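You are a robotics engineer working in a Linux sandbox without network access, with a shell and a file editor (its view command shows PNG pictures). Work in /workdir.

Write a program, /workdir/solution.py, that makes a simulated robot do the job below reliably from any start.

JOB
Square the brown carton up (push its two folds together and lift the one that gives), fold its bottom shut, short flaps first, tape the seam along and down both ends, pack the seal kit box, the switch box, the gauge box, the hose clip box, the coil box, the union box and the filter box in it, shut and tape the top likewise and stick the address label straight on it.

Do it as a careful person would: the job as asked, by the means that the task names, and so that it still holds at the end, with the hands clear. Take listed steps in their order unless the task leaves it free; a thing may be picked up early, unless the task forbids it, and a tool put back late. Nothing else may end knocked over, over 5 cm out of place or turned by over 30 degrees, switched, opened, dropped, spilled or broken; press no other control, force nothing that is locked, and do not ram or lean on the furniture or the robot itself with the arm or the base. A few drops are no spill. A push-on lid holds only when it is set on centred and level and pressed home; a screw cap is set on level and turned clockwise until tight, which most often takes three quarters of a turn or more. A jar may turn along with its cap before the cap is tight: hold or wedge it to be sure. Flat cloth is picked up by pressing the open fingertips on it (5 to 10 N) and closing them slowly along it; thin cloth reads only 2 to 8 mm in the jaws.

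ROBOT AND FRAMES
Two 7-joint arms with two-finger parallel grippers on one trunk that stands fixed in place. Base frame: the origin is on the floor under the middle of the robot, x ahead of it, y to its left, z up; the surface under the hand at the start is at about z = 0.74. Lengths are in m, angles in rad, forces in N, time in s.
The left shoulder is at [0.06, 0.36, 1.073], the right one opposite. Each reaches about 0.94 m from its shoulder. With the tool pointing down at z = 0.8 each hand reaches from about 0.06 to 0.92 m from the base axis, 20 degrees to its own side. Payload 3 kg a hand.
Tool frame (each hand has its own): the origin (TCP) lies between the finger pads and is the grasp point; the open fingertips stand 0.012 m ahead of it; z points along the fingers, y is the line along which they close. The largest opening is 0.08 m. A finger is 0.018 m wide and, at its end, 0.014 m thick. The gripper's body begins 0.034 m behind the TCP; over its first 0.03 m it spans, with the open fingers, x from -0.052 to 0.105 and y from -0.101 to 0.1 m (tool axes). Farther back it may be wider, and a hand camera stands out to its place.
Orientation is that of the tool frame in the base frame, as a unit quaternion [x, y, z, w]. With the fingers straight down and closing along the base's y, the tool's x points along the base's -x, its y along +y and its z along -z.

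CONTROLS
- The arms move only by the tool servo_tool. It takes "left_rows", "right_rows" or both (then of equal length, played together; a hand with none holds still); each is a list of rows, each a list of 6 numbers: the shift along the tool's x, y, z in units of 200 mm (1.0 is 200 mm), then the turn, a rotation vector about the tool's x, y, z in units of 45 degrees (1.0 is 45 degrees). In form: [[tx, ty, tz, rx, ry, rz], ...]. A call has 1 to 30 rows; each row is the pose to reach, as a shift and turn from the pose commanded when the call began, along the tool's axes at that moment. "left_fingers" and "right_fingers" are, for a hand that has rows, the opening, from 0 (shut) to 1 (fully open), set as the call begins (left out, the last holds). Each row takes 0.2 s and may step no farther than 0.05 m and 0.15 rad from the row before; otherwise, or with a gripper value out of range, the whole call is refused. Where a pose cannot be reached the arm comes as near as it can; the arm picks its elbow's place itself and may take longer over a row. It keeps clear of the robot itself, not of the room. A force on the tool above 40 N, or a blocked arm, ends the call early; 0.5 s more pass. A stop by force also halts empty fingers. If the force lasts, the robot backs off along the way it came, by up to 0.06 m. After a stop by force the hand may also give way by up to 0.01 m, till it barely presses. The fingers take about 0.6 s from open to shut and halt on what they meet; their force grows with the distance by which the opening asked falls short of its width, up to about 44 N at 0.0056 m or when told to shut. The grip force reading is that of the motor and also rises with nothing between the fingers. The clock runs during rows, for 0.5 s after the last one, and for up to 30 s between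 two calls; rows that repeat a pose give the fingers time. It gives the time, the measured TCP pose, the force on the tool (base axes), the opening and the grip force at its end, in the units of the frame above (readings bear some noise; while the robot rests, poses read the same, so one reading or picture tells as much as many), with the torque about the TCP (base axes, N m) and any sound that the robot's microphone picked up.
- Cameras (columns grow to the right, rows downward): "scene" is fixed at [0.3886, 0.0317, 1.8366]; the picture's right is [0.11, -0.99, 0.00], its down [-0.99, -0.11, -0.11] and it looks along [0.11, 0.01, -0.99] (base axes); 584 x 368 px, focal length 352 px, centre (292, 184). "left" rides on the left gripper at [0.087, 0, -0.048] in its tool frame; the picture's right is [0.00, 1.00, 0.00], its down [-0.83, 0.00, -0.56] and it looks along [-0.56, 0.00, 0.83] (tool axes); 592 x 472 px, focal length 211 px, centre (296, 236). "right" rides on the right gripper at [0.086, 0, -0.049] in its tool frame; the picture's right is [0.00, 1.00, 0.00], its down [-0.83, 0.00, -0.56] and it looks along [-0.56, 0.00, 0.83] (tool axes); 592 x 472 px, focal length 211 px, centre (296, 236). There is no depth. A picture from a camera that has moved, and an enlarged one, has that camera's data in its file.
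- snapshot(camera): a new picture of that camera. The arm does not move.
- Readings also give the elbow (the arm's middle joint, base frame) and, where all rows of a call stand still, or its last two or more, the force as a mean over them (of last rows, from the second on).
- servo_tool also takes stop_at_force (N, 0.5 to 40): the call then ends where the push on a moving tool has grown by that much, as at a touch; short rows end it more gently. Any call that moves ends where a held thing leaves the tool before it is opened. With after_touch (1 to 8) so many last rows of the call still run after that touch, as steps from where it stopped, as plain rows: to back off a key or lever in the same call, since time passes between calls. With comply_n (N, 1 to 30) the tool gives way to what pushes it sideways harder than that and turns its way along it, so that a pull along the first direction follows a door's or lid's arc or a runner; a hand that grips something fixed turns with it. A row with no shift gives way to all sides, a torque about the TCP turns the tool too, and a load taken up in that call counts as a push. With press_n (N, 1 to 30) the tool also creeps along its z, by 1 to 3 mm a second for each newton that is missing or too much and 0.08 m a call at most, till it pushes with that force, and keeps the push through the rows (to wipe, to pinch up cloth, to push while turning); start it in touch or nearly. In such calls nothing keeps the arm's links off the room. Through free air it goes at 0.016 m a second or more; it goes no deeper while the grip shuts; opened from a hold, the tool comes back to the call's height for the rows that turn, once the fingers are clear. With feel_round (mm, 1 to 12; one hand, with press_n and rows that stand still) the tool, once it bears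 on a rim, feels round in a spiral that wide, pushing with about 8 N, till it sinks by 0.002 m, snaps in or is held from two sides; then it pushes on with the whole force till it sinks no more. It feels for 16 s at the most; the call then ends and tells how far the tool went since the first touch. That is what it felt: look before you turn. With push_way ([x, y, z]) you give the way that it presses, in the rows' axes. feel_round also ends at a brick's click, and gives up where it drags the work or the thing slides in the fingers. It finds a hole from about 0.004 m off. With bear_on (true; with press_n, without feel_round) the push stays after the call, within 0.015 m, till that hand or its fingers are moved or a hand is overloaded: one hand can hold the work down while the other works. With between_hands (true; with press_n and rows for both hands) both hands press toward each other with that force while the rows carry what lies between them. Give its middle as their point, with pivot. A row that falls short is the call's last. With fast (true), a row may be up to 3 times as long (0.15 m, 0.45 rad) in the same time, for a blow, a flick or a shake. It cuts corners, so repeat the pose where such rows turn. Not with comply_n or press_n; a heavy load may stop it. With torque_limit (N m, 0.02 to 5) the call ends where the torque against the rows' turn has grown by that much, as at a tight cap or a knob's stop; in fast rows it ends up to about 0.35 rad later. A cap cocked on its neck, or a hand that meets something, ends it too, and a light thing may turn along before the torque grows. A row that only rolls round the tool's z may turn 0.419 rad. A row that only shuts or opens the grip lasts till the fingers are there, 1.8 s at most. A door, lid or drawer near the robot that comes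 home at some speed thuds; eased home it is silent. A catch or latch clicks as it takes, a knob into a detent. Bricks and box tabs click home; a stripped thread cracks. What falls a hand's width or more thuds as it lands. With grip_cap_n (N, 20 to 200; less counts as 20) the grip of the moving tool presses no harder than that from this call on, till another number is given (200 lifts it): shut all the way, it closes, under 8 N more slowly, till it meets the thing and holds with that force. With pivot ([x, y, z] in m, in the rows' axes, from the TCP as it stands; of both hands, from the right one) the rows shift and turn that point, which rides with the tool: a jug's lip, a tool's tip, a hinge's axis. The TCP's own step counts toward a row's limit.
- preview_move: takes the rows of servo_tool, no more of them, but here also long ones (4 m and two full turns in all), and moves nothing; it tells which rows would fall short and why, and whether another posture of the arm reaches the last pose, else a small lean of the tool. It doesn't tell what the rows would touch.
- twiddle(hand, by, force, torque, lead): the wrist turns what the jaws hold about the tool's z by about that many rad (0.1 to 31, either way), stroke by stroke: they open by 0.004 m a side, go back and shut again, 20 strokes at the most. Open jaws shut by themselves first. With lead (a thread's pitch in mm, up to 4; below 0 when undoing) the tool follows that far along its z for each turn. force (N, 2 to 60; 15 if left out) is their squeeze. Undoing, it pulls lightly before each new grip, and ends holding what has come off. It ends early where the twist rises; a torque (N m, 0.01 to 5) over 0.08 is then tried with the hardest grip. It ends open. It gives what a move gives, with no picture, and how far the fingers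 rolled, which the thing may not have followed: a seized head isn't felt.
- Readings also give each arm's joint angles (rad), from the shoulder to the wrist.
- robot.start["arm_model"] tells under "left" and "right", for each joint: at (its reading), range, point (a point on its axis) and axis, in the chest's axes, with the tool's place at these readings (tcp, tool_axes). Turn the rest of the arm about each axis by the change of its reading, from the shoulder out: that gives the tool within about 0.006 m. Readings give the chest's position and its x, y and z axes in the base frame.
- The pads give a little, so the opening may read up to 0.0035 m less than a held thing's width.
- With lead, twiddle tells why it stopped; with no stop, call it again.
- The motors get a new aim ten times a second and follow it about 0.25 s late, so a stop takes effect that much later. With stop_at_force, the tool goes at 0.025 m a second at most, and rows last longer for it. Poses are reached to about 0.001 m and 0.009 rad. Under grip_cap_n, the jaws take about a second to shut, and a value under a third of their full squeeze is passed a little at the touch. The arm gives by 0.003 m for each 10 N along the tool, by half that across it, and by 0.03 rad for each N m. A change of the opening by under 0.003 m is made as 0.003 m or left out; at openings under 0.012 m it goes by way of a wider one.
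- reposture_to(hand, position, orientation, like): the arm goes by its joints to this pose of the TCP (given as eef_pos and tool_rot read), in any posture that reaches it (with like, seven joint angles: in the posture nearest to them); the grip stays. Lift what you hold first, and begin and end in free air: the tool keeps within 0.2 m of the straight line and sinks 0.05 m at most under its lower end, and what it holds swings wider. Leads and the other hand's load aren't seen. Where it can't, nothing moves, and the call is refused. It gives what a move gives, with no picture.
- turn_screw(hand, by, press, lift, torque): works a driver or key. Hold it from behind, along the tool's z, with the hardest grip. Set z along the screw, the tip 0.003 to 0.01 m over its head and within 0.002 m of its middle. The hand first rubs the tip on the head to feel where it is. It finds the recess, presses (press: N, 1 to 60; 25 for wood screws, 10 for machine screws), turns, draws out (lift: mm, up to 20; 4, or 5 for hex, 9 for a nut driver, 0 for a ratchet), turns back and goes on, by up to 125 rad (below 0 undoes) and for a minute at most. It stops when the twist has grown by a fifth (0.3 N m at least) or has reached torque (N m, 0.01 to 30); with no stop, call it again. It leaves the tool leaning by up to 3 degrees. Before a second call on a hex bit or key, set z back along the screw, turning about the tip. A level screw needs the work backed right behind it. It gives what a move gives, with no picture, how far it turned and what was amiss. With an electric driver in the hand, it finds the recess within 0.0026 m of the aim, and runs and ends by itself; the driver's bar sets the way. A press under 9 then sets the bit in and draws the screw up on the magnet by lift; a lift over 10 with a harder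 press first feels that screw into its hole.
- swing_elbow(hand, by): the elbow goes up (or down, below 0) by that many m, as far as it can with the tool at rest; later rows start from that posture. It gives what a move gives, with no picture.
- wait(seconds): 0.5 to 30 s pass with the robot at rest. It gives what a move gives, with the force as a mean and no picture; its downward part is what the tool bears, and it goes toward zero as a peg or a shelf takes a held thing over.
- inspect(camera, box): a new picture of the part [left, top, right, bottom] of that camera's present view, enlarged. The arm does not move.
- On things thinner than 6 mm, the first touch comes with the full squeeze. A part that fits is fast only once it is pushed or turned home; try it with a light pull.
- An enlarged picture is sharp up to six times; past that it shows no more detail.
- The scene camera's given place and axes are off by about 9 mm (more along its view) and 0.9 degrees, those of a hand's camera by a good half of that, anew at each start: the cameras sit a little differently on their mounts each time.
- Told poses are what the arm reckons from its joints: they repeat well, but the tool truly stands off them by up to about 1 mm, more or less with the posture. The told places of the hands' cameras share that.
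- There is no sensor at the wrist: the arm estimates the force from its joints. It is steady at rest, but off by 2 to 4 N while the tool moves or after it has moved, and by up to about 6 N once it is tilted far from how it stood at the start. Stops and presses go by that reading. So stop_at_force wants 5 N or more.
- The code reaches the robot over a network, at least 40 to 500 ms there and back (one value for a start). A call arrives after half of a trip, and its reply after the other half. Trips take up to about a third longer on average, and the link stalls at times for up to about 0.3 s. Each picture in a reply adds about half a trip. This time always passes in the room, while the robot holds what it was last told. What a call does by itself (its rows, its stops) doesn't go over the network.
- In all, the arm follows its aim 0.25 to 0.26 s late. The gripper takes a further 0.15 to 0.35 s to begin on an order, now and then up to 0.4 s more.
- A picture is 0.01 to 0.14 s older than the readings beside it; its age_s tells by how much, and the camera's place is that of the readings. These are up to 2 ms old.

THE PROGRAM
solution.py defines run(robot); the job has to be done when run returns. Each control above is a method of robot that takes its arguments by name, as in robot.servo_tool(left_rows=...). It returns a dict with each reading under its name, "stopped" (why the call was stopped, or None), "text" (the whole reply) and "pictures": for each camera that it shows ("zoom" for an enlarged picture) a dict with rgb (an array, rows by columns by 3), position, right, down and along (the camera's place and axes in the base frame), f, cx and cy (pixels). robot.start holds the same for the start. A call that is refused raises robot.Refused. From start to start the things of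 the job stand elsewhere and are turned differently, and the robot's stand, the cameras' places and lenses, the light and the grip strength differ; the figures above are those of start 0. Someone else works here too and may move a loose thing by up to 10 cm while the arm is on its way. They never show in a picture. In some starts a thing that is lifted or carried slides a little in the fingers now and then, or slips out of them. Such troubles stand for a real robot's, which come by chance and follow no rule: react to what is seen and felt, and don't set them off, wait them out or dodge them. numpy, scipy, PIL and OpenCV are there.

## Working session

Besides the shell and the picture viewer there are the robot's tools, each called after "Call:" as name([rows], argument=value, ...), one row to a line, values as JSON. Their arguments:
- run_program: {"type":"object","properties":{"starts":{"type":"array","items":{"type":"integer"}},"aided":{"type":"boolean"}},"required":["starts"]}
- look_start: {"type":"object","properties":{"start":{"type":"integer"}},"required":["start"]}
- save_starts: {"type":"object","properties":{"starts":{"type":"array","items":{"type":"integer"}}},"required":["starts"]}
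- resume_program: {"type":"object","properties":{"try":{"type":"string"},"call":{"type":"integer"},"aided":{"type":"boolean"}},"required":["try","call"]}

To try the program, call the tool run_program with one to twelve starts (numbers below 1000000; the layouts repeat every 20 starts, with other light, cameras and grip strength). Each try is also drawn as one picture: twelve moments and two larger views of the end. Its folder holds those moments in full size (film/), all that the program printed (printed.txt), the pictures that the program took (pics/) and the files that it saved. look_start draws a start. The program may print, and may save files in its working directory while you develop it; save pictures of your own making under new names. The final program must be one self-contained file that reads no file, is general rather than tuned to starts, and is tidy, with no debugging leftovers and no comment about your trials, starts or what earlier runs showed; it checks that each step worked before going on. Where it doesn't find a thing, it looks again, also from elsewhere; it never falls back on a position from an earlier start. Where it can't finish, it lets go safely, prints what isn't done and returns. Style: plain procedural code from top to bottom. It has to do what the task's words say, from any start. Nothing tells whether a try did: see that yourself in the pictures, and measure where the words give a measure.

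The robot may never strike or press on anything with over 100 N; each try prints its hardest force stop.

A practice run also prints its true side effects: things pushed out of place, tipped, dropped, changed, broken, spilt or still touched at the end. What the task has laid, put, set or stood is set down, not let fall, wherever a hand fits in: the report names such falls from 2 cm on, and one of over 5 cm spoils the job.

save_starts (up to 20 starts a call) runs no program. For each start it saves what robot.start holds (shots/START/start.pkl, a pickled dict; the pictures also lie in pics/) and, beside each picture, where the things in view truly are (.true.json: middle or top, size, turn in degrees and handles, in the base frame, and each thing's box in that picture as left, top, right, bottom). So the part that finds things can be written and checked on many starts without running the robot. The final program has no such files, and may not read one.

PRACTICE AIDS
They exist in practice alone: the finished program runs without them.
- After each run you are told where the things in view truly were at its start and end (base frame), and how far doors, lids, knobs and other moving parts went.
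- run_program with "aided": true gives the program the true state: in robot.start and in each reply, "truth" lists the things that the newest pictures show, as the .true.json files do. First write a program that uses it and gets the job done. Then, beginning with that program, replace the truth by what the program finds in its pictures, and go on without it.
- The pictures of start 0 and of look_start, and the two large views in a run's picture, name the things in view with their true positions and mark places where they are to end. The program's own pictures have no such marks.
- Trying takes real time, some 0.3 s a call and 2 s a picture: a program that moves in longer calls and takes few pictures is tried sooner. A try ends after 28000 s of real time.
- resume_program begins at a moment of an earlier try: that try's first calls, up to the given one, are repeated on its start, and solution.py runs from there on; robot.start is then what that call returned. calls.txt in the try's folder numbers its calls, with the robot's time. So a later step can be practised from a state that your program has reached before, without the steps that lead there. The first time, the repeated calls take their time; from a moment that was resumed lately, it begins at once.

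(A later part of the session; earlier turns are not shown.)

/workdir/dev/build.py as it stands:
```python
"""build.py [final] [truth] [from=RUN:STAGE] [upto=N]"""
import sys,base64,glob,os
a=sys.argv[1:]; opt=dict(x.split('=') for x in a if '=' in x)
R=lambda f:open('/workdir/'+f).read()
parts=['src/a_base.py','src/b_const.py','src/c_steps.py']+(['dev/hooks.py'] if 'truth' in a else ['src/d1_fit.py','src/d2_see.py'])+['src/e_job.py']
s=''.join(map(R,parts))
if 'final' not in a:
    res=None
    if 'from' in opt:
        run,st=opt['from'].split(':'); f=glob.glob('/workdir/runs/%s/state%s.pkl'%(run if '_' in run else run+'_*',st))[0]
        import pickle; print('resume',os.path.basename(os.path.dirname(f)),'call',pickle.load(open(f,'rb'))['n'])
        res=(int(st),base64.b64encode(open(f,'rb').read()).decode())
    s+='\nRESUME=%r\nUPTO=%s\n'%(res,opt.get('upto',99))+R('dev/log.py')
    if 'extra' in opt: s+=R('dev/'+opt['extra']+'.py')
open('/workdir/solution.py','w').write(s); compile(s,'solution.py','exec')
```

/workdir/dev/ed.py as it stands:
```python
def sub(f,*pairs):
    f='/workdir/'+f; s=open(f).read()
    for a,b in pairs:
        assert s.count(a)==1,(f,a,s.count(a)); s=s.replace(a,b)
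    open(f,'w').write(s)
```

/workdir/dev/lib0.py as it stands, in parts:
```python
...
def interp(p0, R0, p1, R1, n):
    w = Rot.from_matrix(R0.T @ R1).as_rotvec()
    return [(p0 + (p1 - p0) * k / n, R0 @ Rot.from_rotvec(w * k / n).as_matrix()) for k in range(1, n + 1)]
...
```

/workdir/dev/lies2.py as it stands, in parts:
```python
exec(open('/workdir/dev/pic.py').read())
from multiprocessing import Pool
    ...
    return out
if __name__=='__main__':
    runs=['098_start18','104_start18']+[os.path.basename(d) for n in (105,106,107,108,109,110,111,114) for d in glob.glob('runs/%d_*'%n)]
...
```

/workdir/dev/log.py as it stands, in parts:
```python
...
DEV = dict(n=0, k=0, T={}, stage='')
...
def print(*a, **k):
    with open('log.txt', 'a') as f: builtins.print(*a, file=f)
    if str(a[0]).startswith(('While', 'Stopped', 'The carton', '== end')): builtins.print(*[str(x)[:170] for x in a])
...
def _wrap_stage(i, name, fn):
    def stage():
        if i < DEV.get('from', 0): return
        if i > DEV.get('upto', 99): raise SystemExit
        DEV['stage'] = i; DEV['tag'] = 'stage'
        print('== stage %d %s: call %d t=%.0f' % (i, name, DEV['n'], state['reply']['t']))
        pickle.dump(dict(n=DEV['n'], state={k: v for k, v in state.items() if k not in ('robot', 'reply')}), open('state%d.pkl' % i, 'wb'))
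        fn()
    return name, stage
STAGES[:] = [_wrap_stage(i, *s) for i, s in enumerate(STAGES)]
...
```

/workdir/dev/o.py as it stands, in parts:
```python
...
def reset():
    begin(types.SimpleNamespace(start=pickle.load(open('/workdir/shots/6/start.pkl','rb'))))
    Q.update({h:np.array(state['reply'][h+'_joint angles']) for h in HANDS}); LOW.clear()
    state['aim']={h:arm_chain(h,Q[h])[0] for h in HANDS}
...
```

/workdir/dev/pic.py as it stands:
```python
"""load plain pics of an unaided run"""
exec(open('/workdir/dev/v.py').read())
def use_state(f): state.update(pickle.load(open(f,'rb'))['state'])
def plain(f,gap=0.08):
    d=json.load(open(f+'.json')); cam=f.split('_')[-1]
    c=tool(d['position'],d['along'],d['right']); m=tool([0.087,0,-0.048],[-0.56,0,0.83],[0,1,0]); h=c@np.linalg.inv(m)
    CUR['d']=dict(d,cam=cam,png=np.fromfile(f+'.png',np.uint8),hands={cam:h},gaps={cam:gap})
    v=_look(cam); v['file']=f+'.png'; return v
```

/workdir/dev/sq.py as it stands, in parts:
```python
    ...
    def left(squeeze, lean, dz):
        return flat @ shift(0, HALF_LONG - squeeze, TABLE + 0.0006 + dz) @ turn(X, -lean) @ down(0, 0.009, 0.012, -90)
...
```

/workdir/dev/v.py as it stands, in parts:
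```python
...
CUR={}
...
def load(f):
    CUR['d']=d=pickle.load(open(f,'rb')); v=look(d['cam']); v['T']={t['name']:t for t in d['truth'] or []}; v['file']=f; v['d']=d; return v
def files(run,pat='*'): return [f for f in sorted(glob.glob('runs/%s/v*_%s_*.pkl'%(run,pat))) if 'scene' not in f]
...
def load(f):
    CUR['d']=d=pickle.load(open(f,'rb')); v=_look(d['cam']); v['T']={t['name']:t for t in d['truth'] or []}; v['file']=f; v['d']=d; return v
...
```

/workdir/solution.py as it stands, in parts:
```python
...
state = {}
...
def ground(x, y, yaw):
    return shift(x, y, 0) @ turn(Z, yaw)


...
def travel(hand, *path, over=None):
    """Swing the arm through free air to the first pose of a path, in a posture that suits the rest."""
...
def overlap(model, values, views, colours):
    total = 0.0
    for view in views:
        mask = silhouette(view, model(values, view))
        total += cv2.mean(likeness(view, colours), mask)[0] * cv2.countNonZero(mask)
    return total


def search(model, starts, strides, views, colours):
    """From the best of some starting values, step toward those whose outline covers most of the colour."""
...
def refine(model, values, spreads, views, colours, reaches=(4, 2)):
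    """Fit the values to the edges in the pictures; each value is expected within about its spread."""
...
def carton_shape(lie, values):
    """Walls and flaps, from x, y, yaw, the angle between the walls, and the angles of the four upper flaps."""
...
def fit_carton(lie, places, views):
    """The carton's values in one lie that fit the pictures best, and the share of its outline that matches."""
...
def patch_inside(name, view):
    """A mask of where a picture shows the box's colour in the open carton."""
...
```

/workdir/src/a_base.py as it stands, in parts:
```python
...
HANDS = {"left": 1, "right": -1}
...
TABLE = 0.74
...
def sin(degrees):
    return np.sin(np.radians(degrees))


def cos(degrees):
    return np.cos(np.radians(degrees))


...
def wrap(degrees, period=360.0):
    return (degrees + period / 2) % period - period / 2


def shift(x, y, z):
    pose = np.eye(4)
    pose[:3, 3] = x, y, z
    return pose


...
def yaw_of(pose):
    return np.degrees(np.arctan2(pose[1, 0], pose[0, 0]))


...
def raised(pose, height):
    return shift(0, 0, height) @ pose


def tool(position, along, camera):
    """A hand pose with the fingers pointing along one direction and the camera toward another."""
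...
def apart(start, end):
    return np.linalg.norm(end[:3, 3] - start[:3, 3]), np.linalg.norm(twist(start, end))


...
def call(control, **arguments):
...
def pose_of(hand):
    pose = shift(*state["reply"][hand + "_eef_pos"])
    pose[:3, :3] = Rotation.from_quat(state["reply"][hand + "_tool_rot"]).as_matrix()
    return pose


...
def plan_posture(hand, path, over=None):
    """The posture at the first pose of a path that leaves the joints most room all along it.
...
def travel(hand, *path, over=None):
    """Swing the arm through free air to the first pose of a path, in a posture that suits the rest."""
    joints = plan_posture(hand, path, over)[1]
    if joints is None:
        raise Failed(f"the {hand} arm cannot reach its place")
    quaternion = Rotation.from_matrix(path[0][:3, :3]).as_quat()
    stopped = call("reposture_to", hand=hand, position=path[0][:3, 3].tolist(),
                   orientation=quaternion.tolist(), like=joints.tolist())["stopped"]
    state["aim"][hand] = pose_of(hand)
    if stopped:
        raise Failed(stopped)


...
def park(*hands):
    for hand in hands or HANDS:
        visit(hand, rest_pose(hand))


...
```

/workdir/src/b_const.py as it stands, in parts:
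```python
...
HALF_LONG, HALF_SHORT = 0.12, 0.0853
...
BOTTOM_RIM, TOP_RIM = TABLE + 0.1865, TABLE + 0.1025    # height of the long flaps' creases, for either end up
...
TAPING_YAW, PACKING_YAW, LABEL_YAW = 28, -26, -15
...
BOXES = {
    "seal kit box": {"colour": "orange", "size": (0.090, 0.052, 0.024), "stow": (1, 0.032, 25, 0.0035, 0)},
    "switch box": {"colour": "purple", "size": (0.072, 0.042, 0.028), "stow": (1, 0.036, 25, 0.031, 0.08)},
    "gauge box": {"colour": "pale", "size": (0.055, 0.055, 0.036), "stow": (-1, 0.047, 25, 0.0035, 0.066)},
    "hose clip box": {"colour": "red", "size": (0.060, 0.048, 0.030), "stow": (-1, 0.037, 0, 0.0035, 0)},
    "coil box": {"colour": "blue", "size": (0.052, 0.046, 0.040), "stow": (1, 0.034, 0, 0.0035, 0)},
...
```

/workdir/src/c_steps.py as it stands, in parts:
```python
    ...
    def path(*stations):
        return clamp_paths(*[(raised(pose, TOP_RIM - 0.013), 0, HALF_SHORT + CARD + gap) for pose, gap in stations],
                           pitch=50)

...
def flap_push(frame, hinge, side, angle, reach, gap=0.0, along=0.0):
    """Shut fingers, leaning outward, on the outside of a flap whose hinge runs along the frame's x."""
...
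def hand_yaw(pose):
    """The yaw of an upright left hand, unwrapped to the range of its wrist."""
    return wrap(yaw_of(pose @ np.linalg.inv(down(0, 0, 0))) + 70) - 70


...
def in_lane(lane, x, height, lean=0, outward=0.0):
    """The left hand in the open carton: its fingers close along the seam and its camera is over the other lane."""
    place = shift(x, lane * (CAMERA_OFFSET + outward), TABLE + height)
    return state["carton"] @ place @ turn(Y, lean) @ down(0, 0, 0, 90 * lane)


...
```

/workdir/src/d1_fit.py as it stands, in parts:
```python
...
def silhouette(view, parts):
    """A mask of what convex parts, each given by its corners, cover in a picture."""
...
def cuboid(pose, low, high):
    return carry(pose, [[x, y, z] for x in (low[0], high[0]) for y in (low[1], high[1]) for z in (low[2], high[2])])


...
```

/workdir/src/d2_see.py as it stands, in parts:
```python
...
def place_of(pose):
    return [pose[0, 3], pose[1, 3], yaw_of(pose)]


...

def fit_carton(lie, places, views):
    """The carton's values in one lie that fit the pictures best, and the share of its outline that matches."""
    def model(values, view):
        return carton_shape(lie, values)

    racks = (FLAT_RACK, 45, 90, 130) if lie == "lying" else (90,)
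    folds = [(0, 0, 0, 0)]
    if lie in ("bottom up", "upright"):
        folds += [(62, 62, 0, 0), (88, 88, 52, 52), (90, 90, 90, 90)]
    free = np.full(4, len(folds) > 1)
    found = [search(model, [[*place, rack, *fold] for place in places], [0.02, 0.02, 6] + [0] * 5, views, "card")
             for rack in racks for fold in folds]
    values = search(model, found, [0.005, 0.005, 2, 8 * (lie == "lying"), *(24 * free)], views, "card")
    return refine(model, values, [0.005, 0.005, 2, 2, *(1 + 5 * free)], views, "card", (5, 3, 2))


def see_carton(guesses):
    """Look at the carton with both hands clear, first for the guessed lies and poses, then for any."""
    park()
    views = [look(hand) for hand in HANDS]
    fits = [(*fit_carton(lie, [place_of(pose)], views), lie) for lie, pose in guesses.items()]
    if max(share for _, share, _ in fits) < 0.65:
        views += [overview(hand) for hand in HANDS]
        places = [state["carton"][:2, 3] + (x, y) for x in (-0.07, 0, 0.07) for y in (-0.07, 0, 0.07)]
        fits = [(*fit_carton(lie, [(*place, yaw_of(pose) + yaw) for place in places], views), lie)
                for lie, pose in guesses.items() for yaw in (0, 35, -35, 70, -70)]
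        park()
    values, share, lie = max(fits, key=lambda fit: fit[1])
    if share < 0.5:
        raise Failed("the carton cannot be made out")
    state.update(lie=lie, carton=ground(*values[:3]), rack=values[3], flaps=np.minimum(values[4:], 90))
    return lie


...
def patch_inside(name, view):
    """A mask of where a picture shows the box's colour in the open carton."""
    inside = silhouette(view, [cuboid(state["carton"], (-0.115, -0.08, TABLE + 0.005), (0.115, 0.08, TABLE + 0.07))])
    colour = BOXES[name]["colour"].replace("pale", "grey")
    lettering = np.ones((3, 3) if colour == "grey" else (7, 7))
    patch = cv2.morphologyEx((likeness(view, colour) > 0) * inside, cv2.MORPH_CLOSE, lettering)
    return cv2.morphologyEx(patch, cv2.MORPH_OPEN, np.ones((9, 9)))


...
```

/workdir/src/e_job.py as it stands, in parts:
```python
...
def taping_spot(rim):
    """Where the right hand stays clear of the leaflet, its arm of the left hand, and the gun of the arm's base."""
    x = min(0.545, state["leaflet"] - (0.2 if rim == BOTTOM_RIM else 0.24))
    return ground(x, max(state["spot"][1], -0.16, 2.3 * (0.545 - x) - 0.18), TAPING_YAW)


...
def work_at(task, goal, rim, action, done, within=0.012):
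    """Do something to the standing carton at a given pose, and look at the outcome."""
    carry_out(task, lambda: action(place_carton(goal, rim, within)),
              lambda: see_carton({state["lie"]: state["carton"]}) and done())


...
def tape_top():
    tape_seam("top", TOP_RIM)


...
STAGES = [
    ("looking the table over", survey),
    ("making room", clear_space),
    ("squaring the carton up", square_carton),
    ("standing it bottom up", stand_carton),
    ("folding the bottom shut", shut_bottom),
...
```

View /tmp/a.png

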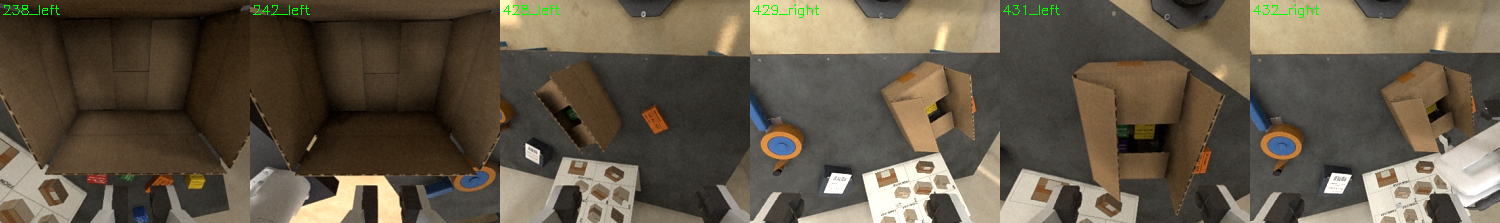

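```bash
cd /workdir
python3 dev/build.py upto=0 && python3 - <<'E'
s=open('/workdir/solution.py').read()
s=s.replace("        if i > DEV.get('upto', 99): raise SystemExit\n","        pickle.dump(dict(n=DEV['n'], state={k: v for k, v in state.items() if k not in ('robot', 'reply')}), open('state%d.pkl' % i, 'wb'))\n        if i > DEV.get('upto', 99): raise SystemExit\n")
open('/workdir/solution.py','w').write(s)
E
```

```text
(no output)
```

Call:
run_program(starts=[89], aided=true)

```text
start 89: the program ran to its end; ended at 36 s after 27 calls; force stops 0; side effects: none; picture: runs/117_start89/film.png
truly, at the start (base frame, m): brown carton middle [0.557, -0.121, 0.742], turned -101.0 degrees; seal kit box middle [0.653, 0.191, 0.752], turned 39.0 degrees; brown carton inside top [0.513, -0.112, 0.828], turned -101.0 degrees; switch box middle [0.478, 0.104, 0.754], turned 164.0 degrees; gauge box middle [0.766, 0.203, 0.758], turned 38.0 degrees; hose clip box middle [0.727, 0.046, 0.755], turned -37.0 degrees; coil box middle [0.704, 0.328, 0.76], turned -95.0 degrees; union box middle [0.633, 0.076, 0.753], turned 42.0 degrees; filter box middle [0.462, 0.199, 0.759], turned 154.0 degrees; address label middle [0.821, -0.401, 0.815], turned -115.0 degrees; brown carton back top flap middle [0.615, -0.306, 0.752], turned to 0.0 degrees (shut 90.0, open 0.0); brown carton front top flap middle [0.649, -0.14, 0.742], turned to 0.0 degrees (shut 90.0, open 0.0); brown carton left top flap middle [0.652, -0.105, 0.749], turned to 0.0 degrees (shut 90.0, open 0.0); brown carton back wall middle [0.523, -0.288, 0.752], turned to 178.0 degrees (shut 90.0, open 0.0); brown carton left wall middle [0.564, -0.087, 0.749], turned to 2.0 degrees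 (shut 90.0, open 0.0); brown carton right top flap middle [0.604, -0.34, 0.745], turned to -0.0 degrees (shut 90.0, open 0.0)
truly, at the end (base frame, m): brown carton middle [0.557, -0.121, 0.742], turned -101.0 degrees; seal kit box middle [0.653, 0.191, 0.752], turned 39.0 degrees; brown carton inside top [0.513, -0.112, 0.828], turned -101.0 degrees; switch box middle [0.478, 0.104, 0.754], turned 164.0 degrees; gauge box middle [0.766, 0.203, 0.758], turned 38.0 degrees; hose clip box middle [0.727, 0.046, 0.755], turned -37.0 degrees; coil box middle [0.704, 0.328, 0.76], turned -95.0 degrees; union box middle [0.633, 0.076, 0.753], turned 42.0 degrees; filter box middle [0.462, 0.199, 0.759], turned 154.0 degrees; address label middle [0.821, -0.401, 0.815], turned -115.0 degrees; brown carton back bottom flap middle [0.431, -0.269, 0.752], turned to 0.0 degrees (shut 90.0, open 0.0)
truly, parts that move: brown carton back top flap turns from 90 (shut) to 0 (open) degrees: 0 at the start, 0 to 0 on the way, 0 at the end; brown carton front top flap turns from 90 (shut) to 0 (open) degrees: 0 at the start, 0 to 0 on the way, 0 at the end; brown carton left top flap turns from 90 (shut) to 0 (open) degrees: 0 at the start, 0 to 0 on the way, 0 at the end; brown carton back wall turns from 90 (shut) to 0 (open) degrees: 178 at the start, 178 to 178 on the way, 178 at the end; brown carton left wall turns from 90 (shut) to 0 (open) degrees: 2 at the start, 2 to 2 on the way, 2 at the end; brown carton right top flap turns from 90 (shut) to 0 (open) degrees: -0 at the start, -0 to -0 on the way, -0 at the end; brown carton right wall turns from 90 (shut) to 0 (open) degrees: 2 at the start, 2 to 2 on the way, 2 at the end; brown carton back bottom flap turns from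 90 (shut) to 0 (open) degrees: 0 at the start, 0 to 0 on the way, 0 at the end
== end: call 27 t=35
```

```bash
cd /workdir && cp dev/final_116.py solution.py; ls runs/117_start89/*.pkl | grep state; cat > /tmp/t.py <<'E'
exec(open('/workdir/dev/pic.py').read())
use_state('runs/117_start89/state1.pkl')
P='runs/116_start89/pics/'
V=[plain(P+'428_left'),plain(P+'429_right')]
pl=[0.54,-0.075,27.]
v,s=fit_carton('upright',[pl],V); print('now',v,s)
model=lambda values,view:carton_shape('upright',values)
for fold in [(0,0,0,0),(62,62,0,0),(88,88,52,52),(88,88,52,0),(88,88,0,52),(90,90,90,90)]:
    f=search(model,[[*pl,90,*fold]],[0.02,0.02,6]+[0]*5,V,'card'); a=overlap(model,f,V,'card')
    g=search(model,[f],[0.005,0.005,2,0,24,24,24,24],V,'card'); b=overlap(model,g,V,'card')
    r,s=refine(model,g,[0.005,0.005,2,2,6,6,6,6],V,'card',(5,3,2)); print(fold,round(a),round(b),r.round(2),round(s,2))
v=plain(P+'238_left'); state['carton']=ground(*state['spot'],PACKING_YAW); m=patch_inside('seal kit box',v)>0
print('patch',m.sum(),np.percentile(v['hsv'][m],[5,50,95],axis=0))
E
python3 /tmp/t.py; grep -n "YAW" src/b_const.py
```

```text
runs/117_start89/state0.pkl
runs/117_start89/state1.pkl
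now [ 0.5426 -0.0779 29.1483 90.7898 90.0075 90.     90.     47.5968] 0.7992957746478874
(0, 0, 0, 0) 12669 19487 [ 0.54 -0.08 29.06 90.69 96.   96.    0.42 48.01] 0.9
(62, 62, 0, 0) 15500 19487 [ 0.54 -0.08 29.06 90.69 89.96 86.    0.42 48.01] 0.9
(88, 88, 52, 52) 16459 16756 [  0.54  -0.08  29.13  90.79  90.    88.   100.    47.98] 0.79
(88, 88, 52, 0) 12564 17112 [  0.54  -0.08  28.94  90.54  90.     3.43 100.    47.4 ] 0.72
(88, 88, 0, 52) 19442 19464 [ 0.54 -0.08 29.06 90.68 90.   88.    0.4  48.05] 0.91
(90, 90, 90, 90) 16479 16750 [ 0.54 -0.08 29.15 90.79 90.01 90.   90.   47.6 ] 0.8
patch 1838 [[13.37    0.484   0.1147]
 [27.1764  0.6725  0.345 ]
 [37.8634  0.8696  0.5711]]
14:TAPING_YAW, PACKING_YAW, LABEL_YAW = 28, -26, -15
```

```bash
cd /workdir && cat > dev/inside.py <<'E'
exec(open('/workdir/dev/pic.py').read())
def inside_views(run):
    fs=sorted(glob.glob(run+'/pics/*left.json'),key=lambda f:int(os.path.basename(f).split('_')[0]))
    reset(); state['mounts']={h:np.eye(4) for h in HANDS}
    plain([f for f in fs if not os.path.basename(f).startswith('000')][0][:-5]); out=[]
    for f in fs:
        d=json.load(open(f))
        if abs(d['position'][2]-1.053)<0.004 and d['along'][2]<-0.82:
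            v=plain(f[:-5],0.06); h=CUR['d']['hands']['left']
            lane=1 if abs(wrap(hand_yaw(h)-64))<30 else -1
            state['carton']=np.eye(4); v['carton']=h@np.linalg.inv(in_lane(lane,0,0.265)); v['lane']=lane; out.append(v)
    return out
if __name__=='__main__':
  for run in sorted(glob.glob('runs/11[236]_start*')):
    V=inside_views(run); s=''
    for v in V[:2]:
        state['carton']=v['carton']; p=patch_inside('seal kit box',v)
        ins=silhouette(v,[cuboid(state["carton"],(-0.115,-0.08,TABLE+0.005),(0.115,0.08,TABLE+0.07))])>0
        val=v['hsv'][...,2]; ch=val*v['hsv'][...,1]; med=np.median(ch[ins])
        n,lab,st,_=cv2.connectedComponentsWithStats(p)
        s+=' | '+' '.join('%d:%.1f'%(st[i,4],np.median(ch[lab==i])/med) for i in range(1,n))
    print(run[5:],s)
E
python3 dev/inside.py
```

```text
112_start60  | 250:0.5 2901:2.9 | 146:0.4 1318:1.9Traceback (most recent call last):
  File "/workdir/dev/inside.py", line 15, in <module>
    V=inside_views(run); s=''
  File "/workdir/dev/inside.py", line 4, in inside_views
    reset(); state['mounts']={h:np.eye(4) for h in HANDS}
    ~~~~~^^
  File "<string>", line 8, in reset
  File "a_base", line 280, in begin
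  File "<string>", line 14, in pose_of
KeyError: 'right'
```

```bash
cd /workdir && sed -i 's/    reset(); state\[.mounts.\]/    CUR.clear(); reset(); state["mounts"]/' dev/inside.py && python3 dev/inside.py
```

```text
112_start60  | 250:0.5 2901:2.9 | 146:0.4 1318:1.9
112_start61  | 2880:3.2 | 198:0.4 2806:3.2
112_start62  | 652:0.5 245:0.5 2946:3.3 81:0.8 | 208:0.4 335:0.6 1626:1.8
112_start63  | 99:0.4 491:0.4 2778:2.8 | 349:0.4 213:0.4 1285:1.7
112_start64  | 189:0.3 3022:2.9 | 130:0.3 379:0.4 1663:1.7
112_start65  | 90:0.4 3255:3.2 | 305:0.4 1653:1.9
112_start66  | 474:0.5 109:0.5 2706:3.1 | 571:0.5 1282:2.1
112_start67  | 3060:3.0 | 1382:1.9
112_start68  | 189:0.3 2663:2.9 | 139:0.3 1192:1.9
112_start69  |  | 110:0.3 2929:3.1
113_start70  | 232:0.4 2886:3.1 | 1390:2.1
113_start71  | 119:0.3 2919:3.2 | 176:0.3 1334:2.0
113_start72  | 3206:2.9 | 1539:1.9
113_start73  | 1243:0.6 3080:3.4 220:0.9 | 834:0.6 1951:1.5
113_start74  | 2920:3.1 | 2926:3.1
113_start75  | 99:0.3 3068:2.9 | 138:0.4 1516:1.8
113_start76  | 544:0.4 143:0.4 2819:3.0 | 109:0.3 182:0.4 1336:2.0
113_start77  | 422:0.3 191:0.2 2870:3.1 | 435:0.4 382:0.3 1499:1.8
113_start78  | 110:0.3 2973:3.2 | 1367:2.1
113_start79  | 827:0.5 2896:3.1 404:0.9 | 192:0.6 2869:3.1
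116_start85  | 148:0.4 509:0.4 2998:3.1 | 360:0.4 81:0.5 1792:1.8
116_start86  | 586:0.5 117:0.8 3020:2.6 90:0.8 | 832:0.6 1336:1.8
116_start87  | 2939:3.0 | 132:0.4 2868:3.1
116_start88  | 130:0.4 438:0.4 3007:3.0 | 613:0.4 1823:1.5
116_start89  | 244:0.5 99:0.6 235:0.6 555:0.4 81:1.0 | 205:0.6 391:0.4
116_start90  | 427:0.5 2731:3.2 | 336:0.4 181:0.7 1625:1.9
116_start91  | 344:0.4 394:0.5 3109:3.0 | 387:0.5 2848:0.8
116_start92  | 150:0.4 1649:1.8 | 1906:1.7 147:0.3 109:0.3
116_start93  | 137:0.3 145:0.4 | 239:0.4 2932:3.1
116_start94  | 178:0.5 189:0.6 485:0.5 3143:3.0 215:0.9 | 369:0.5 1698:1.7 135:1.6
```

```bash
cd /workdir && python3 - <<'E'
exec(open('dev/ed.py').read())
sub('src/d2_see.py',
('''    """A mask of where a picture shows the box's colour in the open carton."""
''','''    """A mask of where a picture shows the box's colour in the open carton. Shaded card is orange too, but dull."""
'''),
('''    lettering = np.ones((3, 3) if colour == "grey" else (7, 7))
''','''    if colour == "orange":
        vividness = view["hsv"][..., 1] * view["hsv"][..., 2]
        inside *= vividness > 1.5 * np.median(vividness[inside > 0])
    lettering = np.ones((3, 3) if colour == "grey" else (7, 7))
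'''),
('''        folds += [(62, 62, 0, 0), (88, 88, 52, 52), (90, 90, 90, 90)]''',
'''        folds += [(62, 62, 0, 0), (88, 88, 52, 0), (88, 88, 0, 52), (88, 88, 52, 52), (90, 90, 90, 90)]'''))
E
cat > /tmp/t.py <<'E'
__name__='x'
exec(open('/workdir/dev/inside.py').read())
N=list(BOXES); false={n:[] for n in N}; true={n:[] for n in N}
for run in sorted(glob.glob('runs/11[236]_start*')):
    V=inside_views(run); S=[]
    for v in V:
        state['carton']=v['carton']; S.append([int(patch_inside(n,v).sum()) for n in N])
    S=np.array(S)
    for k,n in enumerate(N):
        hit=np.flatnonzero(S[:,k]>750); i=hit[0] if len(hit) else len(S)
        if i: false[n].append(S[:i,k].max())
        if len(hit): true[n].append(S[i,k])
    order=[np.flatnonzero(S[:,k]>750)[:1].tolist() for k in range(7)]
    if order!=[[k] for k in range(7)]: print(run[5:],order)
for n in N: print(n,'before',np.sort(false[n])[-4:],'first seen',np.sort(true[n])[:4])
E
python3 /tmp/t.py
```

```text
112_start61 [[0], [2], [3], [4], [5], [6], [7]]
112_start64 [[0], [1], [2], [3], [5], [6], [7]]
112_start65 [[0], [1], [2], [3], [4], [5], [7]]
112_start66 [[0], [1], [2], [3], [4], [7], [8]]
112_start69 [[1], [2], [3], [4], [5], [6], [7]]
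113_start72 [[0], [1], [2], [4], [5], [7], []]
113_start74 [[0], [2], [3], [4], [5], [6], [7]]
113_start75 [[0], [1], [2], [4], [5], [6], [7]]
113_start79 [[0], [2], [3], [4], [5], [6], [7]]
116_start87 [[0], [3], [4], [5], [6], [7], [8]]
116_start89 [[], [4], [5], [6], [7], [8], [9]]
116_start92 [[0], [0], [1], [2], [3], [4], [5]]
116_start93 [[1], [2], [3], [4], [5], [7], [8]]
116_start94 [[0], [1], [2], [3], [4], [5], [7]]
seal kit box before [0 0 0] first seen [ 987 2531 2547 2577]
switch box before [0 0 0 0] first seen [1746 1759 1768 1804]
gauge box before [0 0 0 0] first seen [1496 1533 1538 1573]
hose clip box before [  0   0 117 272] first seen [1572 1675 1677 1716]
coil box before [0 0 0 0] first seen [1379 1435 1445 1448]
union box before [0 0 0 0] first seen [1604 1614 1669 1676]
filter box before [0 0 0 0] first seen [1206 1249 1308 1352]
```

```bash
cd /workdir && cat > dev/x8.py <<'E'

def _probe():
    P = builtins.print
    state['aim'] = {h: pose_of(h) for h in HANDS}; state['spot'] = state['spot'][0], -0.08
    hand = tool([0, -0.006, TOP_RIM + 0.0137 + 0.16], [0, -sin(27), -cos(27)], -Y) @ shift(0, 0, -0.03)
    c = pose_of('left') @ np.linalg.inv(hand); carton = ground(*c[:2, 3], yaw_of(c))
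    following = lambda angle, gap=0.0: flap_push(carton, (HALF_SHORT, TOP_RIM), 1, angle, np.interp(angle, [45, 90], [0.065, 0.05]), gap, -0.03)
    path = [raised(following(0, 0.07), 0.13), following(0), following(90)]
    P(np.array(place_of(carton)), 'now', state['reply']['left_joint angles'], 'want', plan_posture('left', path), path[0][:3, 3], pose_of('left')[:3, 3], apart(pose_of('left'), path[0]))
    for i in range(2):
        try: travel('left', *path); P('ok', i, state['reply']['left_joint angles']); return
        except Failed as e: P(i, e)
    park('left'); P('parked', state['reply']['left_joint angles'])
    travel('left', *path); P('ok via rest', state['reply']['left_joint angles'])
STAGES[1] = _wrap_stage(1, 'probe', _probe)
E
python3 dev/build.py from=117_start89:1 upto=1 extra=x8; grep -n "travel(" src/*.py | cut -c1-150
```

```text
resume 117_start89 call 27
src/a_base.py:239:def travel(hand, *path, over=None):
src/a_base.py:261:        travel(hand, pose)
src/c_steps.py:11:        travel(hand, *path)
src/c_steps.py:126:    travel(hand, *path)
src/c_steps.py:163:    travel("left", *path)
src/c_steps.py:217:    travel("left", at(0.2), at(-0.047))
src/c_steps.py:243:    travel("left", holding(0.15), holding(0))
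src/c_steps.py:246:    travel("right", raised(leading(0, 0.08), 0.12), leading(0), leading(90))
src/c_steps.py:251:    travel("left", raised(following(0, 0.07), 0.13), following(0), following(90))
src/c_steps.py:296:    travel("right", raised(path[0], 0.15), path[0], path[-1])
src/c_steps.py:310:    travel("right", raised(gun_grasp(state["gun"]), 0.25), gun_grasp(state["gun"]))
src/c_steps.py:375:    travel("left", holding(0.16), holding(0))
src/c_steps.py:509:    travel("right", label_pinch(0.03, 0.08), label_pinch(0.03), label_pinch(), label_pinch(0.03, 0.2),
src/c_steps.py:516:        travel("right", shift(0, -0.1, 0) @ label_over(carton, 0.045, 0.18), label_over(carton, 0.045, 0.07),
src/c_steps.py:527:    travel("right", state["feeder"] @ down(-0.08, 0, TABLE + 0.28))
src/c_steps.py:530:    travel("left", pinning(0.14), pinning(0))
src/c_steps.py:551:    travel("right", at(0.046, 0.15), at(0.046, 0), at(-0.046, 0))
src/d2_see.py:21:                travel(hand, pose)
src/e_job.py:72:    travel("left", *reach_path(grasp, onward))
src/e_job.py:152:    travel("left", in_lane(lane, 0, 0.265), grasp, *[] if home is None else [home])
src/e_job.py:282:            travel("right", raised(grasp, 0.2), grasp)
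```

Call:
resume_program(try="116_start89", call=371, aided=true)

```text
start 89: the program ran to its end; ended at 798 s after 2 calls; force stops 0; side effects: spares carton front top is still touched; picture: runs/118_start89/film.png
truly, at the start (base frame, m): brown carton middle [0.557, -0.121, 0.742], turned -101.0 degrees; seal kit box middle [0.653, 0.191, 0.752], turned 39.0 degrees; brown carton inside top [0.513, -0.112, 0.828], turned -101.0 degrees; switch box middle [0.478, 0.104, 0.754], turned 164.0 degrees; gauge box middle [0.766, 0.203, 0.758], turned 38.0 degrees; hose clip box middle [0.727, 0.046, 0.755], turned -37.0 degrees; coil box middle [0.704, 0.328, 0.76], turned -95.0 degrees; union box middle [0.633, 0.076, 0.753], turned 42.0 degrees; filter box middle [0.462, 0.199, 0.759], turned 154.0 degrees; address label middle [0.821, -0.401, 0.815], turned -115.0 degrees; brown carton back top flap middle [0.615, -0.306, 0.752], turned to 0.0 degrees (shut 90.0, open 0.0); brown carton front top flap middle [0.649, -0.14, 0.742], turned to 0.0 degrees (shut 90.0, open 0.0); brown carton left top flap middle [0.652, -0.105, 0.749], turned to 0.0 degrees (shut 90.0, open 0.0); brown carton back wall middle [0.523, -0.288, 0.752], turned to 178.0 degrees (shut 90.0, open 0.0); brown carton left wall middle [0.564, -0.087, 0.749], turned to 2.0 degrees (shut 90.0, open 0.0); brown carton right top flap middle [0.604, -0.34, 0.745], turned to -0.0 degrees (shut 90.0, open 0.0)
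truly, at the end (base frame, m): brown carton middle [0.585, -0.153, 0.792], turned -151.0 degrees; seal kit box middle [0.572, 0.178, 0.752], turned 36.0 degrees; brown carton inside top [0.542, -0.077, 0.748], turned -151.0 degrees; switch box middle [0.634, -0.073, 0.761], turned -63.0 degrees; gauge box middle [0.591, 0.008, 0.765], turned 127.0 degrees; hose clip box middle [0.524, -0.043, 0.758], turned 119.0 degrees; coil box middle [0.558, -0.102, 0.763], turned 120.0 degrees; union box middle [0.557, -0.106, 0.796], turned -61.0 degrees; filter box middle [0.528, -0.05, 0.792], turned -61.0 degrees; address label middle [0.821, -0.401, 0.815], turned -115.0 degrees; brown carton left top flap middle [0.61, -0.04, 0.839], turned to 89.7 degrees (shut 90.0, open 0.0); brown carton front top flap middle [0.564, -0.115, 0.843], turned to 90.0 degrees (shut 90.0, open 0.0); brown carton left wall middle [0.648, -0.018, 0.792], turned to 89.0 degrees (shut 90.0, open 0.0); brown carton left bottom flap middle [0.61, -0.04, 0.745], turned to 89.7 degrees (shut 90.0, open 0.0); brown carton front bottom flap middle [0.564, -0.115, 0.742], turned to 90.0 degrees (shut 90.0, open 0.0); brown carton right top flap middle [0.472, -0.115, 0.839], turned to 89.7 degrees (shut 90.0, open 0.0)
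truly, parts that move: brown carton back top flap turns from 90 (shut) to 0 (open) degrees: 0 at the start, 0 to 1.1 on the way, 0.6 at the end; brown carton front top flap turns from 90 (shut) to 0 (open) degrees: 0 at the start, -0.7 to 90 on the way, 90 at the end; brown carton left top flap turns from 90 (shut) to 0 (open) degrees: 0 at the start, 0 to 108.8 on the way, 89.7 at the end; brown carton back wall turns from 90 (shut) to 0 (open) degrees: 178 at the start, 45.4 to 178 on the way, 91 at the end; brown carton left wall turns from 90 (shut) to 0 (open) degrees: 2 at the start, 2 to 90.3 on the way, 89 at the end; brown carton right top flap turns from 90 (shut) to 0 (open) degrees: -0 at the start, -0.3 to 104.1 on the way, 89.7 at the end; brown carton back bottom flap turns from 90 (shut) to 0 (open) degrees: 0 at the start, 0 to 90.3 on the way, 89.9 at the end; brown carton front bottom flap turns from 90 (shut) to 0 (open) degrees: 0 at the start, 0 to 90.4 on the way, 90 at the end
[ 0.547 -0.082 28.944] now [-0.433, 0.4, 1.19, 2.094, -0.414, 0.471, -3.234] want (np.float64(0.25320763947444946), array([ 0.681, -0.292,  0.079,  2.639,  1.45 ,  0.235, -0.082])) [0.436 0.057 1.038] [ 0.539 -0.074  1.043] (np.float64(0.16708642417322134), np.float64(1.5930684606895666))
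0 the robot refused a move (it found no way there; nothing moved)
ok 1 [0.648, -0.293, 0.113, 2.639, 1.447, 0.241, -0.073]
== end: call 28 t=798
```

```bash
cd /workdir && python3 - <<'E'
exec(open('dev/ed.py').read())
sub('src/a_base.py',
('''    """Swing the arm through free air to the first pose of a path, in a posture that suits the rest."""
''','''    """Swing the arm through free air to the first pose of a path, in a posture that suits the rest.

    Where the robot finds no way there, it is asked to search again.
    """
'''),
('''    stopped = call("reposture_to", hand=hand, position=path[0][:3, 3].tolist(),
                   orientation=quaternion.tolist(), like=joints.tolist())["stopped"]
''','''    for tries_left in (2, 1, 0):
        try:
            stopped = call("reposture_to", hand=hand, position=path[0][:3, 3].tolist(),
                           orientation=quaternion.tolist(), like=joints.tolist())["stopped"]
            break
        except Failed:
            if not tries_left:
                raise
'''))
E
cat > dev/x8.py <<'E'

def _probe():
    state['aim'] = {h: pose_of(h) for h in HANDS}; state['spot'] = state['spot'][0], -0.08
    state.update(lie='upright', carton=ground(0.547, -0.082, 28.9), boxes={})
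    see_carton({'upright': state['carton']}); builtins.print('flaps', state['flaps'])
    folding_spot = ground(max(taping_spot(TOP_RIM)[0, 3], 0.525), state["spot"][1], TAPING_YAW)
    work_at("fold the long top flaps", folding_spot, TOP_RIM, fold_top_long_flaps, lambda: min(state["flaps"][2:]) > 30)
    builtins.print('flaps', state['flaps']); tape_top(); builtins.print('taped', state['flaps'])
STAGES[1] = _wrap_stage(1, 'probe', _probe)
E
python3 dev/build.py from=117_start89:1 upto=1 extra=x8
cat > /tmp/t.py <<'E'
exec(open('/workdir/dev/v.py').read())
import inspect
src=open('src/d2_see.py').read(); a=src.index('def fit_carton'); b=src.index('def see_carton')
exec(src[a:b].replace('def fit_carton','def old_fit').replace('(88, 88, 52, 0), (88, 88, 0, 52), ',''))
n=0;bad=0
for run in sorted(glob.glob('runs/109_*'))+sorted(glob.glob('runs/106_*'))[:4]:
    run=run[5:]; CUR.clear(); reset(); state.update(pickle.load(open('runs/%s/state1.pkl'%run,'rb'))['state'])
    F=files(run,'seecarton'); num=lambda f:int(os.path.basename(f)[1:4])
    for f,g in zip(F,F[1:]):
        if num(g)!=num(f)+1 or 'left' not in f: continue
        V=[load(f),load(g)]; st=V[0]['d']['stage']
        if st not in (4,5,8,9,10): continue
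        T={**V[0]['T'],**V[1]['T']}
        if 'brown carton front wall' in T: pass
        lie='bottom up' if st<6 else 'upright'
        cs=[t['centre'][:2] for k,t in T.items() if k.endswith(('left wall','right wall'))]
        if 'brown carton' not in T: continue
        yaw=T['brown carton']['yaw']; c=np.array(T['brown carton']['centre'][:2])
        pl=[[*(c+s*0.085*np.array([-sin(yaw),cos(yaw)])),yaw] for s in (1,-1)]
        o,so=old_fit(lie,pl,V); w,sw=fit_carton(lie,pl,V); n+=1
        if np.abs(np.minimum(o[4:],90)-np.minimum(w[4:],90)).max()>8: bad+=1; print(run,num(f),st,o[4:].round(),round(so,2),w[4:].round(),round(sw,2))
print(n,'views,',bad,'differ')
E
python3 /tmp/t.py
```

```text
resume 117_start89 call 27
157 views, 0 differ
```

Call:
resume_program(try="116_start89", call=378, aided=true)

```text
start 89: the program ran to its end; ended at 980 s after 68 calls; force stops 0; side effects: none; picture: runs/119_start89/film.png
truly, at the start (base frame, m): brown carton middle [0.557, -0.121, 0.742], turned -101.0 degrees; seal kit box middle [0.653, 0.191, 0.752], turned 39.0 degrees; brown carton inside top [0.513, -0.112, 0.828], turned -101.0 degrees; switch box middle [0.478, 0.104, 0.754], turned 164.0 degrees; gauge box middle [0.766, 0.203, 0.758], turned 38.0 degrees; hose clip box middle [0.727, 0.046, 0.755], turned -37.0 degrees; coil box middle [0.704, 0.328, 0.76], turned -95.0 degrees; union box middle [0.633, 0.076, 0.753], turned 42.0 degrees; filter box middle [0.462, 0.199, 0.759], turned 154.0 degrees; address label middle [0.821, -0.401, 0.815], turned -115.0 degrees; brown carton back top flap middle [0.615, -0.306, 0.752], turned to 0.0 degrees (shut 90.0, open 0.0); brown carton front top flap middle [0.649, -0.14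, 0.742], turned to 0.0 degrees (shut 90.0, open 0.0); brown carton left top flap middle [0.652, -0.105, 0.749], turned to 0.0 degrees (shut 90.0, open 0.0); brown carton back wall middle [0.523, -0.288, 0.752], turned to 178.0 degrees (shut 90.0, open 0.0); brown carton left wall middle [0.564, -0.087, 0.749], turned to 2.0 degrees (shut 90.0, open 0.0); brown carton right top flap middle [0.604, -0.34, 0.745], turned to -0.0 degrees (shut 90.0, open 0.0)
truly, at the end (base frame, m): brown carton middle [0.59, -0.153, 0.792], turned -149.0 degrees; seal kit box middle [0.572, 0.178, 0.752], turned 36.0 degrees; address label middle [0.821, -0.401, 0.815], turned -115.0 degrees; brown carton right top flap middle [0.477, -0.119, 0.839], turned to 89.9 degrees (shut 90.0, open 0.0); brown carton back top flap middle [0.521, -0.043, 0.843], turned to 90.2 degrees (shut 90.0, open 0.0); brown carton front top flap middle [0.568, -0.116, 0.843], turned to 90.2 degrees (shut 90.0, open 0.0); brown carton right wall middle [0.44, -0.142, 0.792], turned to 89.0 degrees (shut 90.0, open 0.0); brown carton back wall middle [0.498, -0.005, 0.792], turned to 91.0 degrees (shut 90.0, open 0.0); brown carton left top flap middle [0.612, -0.039, 0.839], turned to 89.9 degrees (shut 90.0, open 0.0)
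truly, parts that move: brown carton back top flap turns from 90 (shut) to 0 (open) degrees: 0 at the start, 0 to 90.3 on the way, 90.2 at the end; brown carton front top flap turns from 90 (shut) to 0 (open) degrees: 0 at the start, 0 to 90.3 on the way, 90.2 at the end; brown carton left top flap turns from 90 (shut) to 0 (open) degrees: 0 at the start, 0 to 93 on the way, 89.9 at the end; brown carton back wall turns from 90 (shut) to 0 (open) degrees: 178 at the start, 91 to 178 on the way, 91 at the end; brown carton left wall turns from 90 (shut) to 0 (open) degrees: 2 at the start, 2 to 89 on the way, 89 at the end; brown carton right top flap turns from 90 (shut) to 0 (open) degrees: -0 at the start, -0 to 92.5 on the way, 89.9 at the end; brown carton left bottom flap turns from 90 (shut) to 0 (open) degrees: 89.7 at the start, 89.7 to 89.8 on the way, 89.7 at the end; brown carton back bottom flap turns from 90 (shut) to 0 (open) degrees: 90 at the start, 90 to 90.1 on the way, 90 at the end
flaps [90.    88.     0.521 47.097]
flaps [88.987 88.    51.614 53.124]
taped [90.    90.    87.891 88.268]
== end: call 95 t=980
```

```bash
cd /workdir && python3 dev/build.py final && cp solution.py dev/final_120.py && awk 'length>120' solution.py | wc -l; grep -c "DEV\|pickle\|truth\|open(" solution.py
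```

```text
0
0
```

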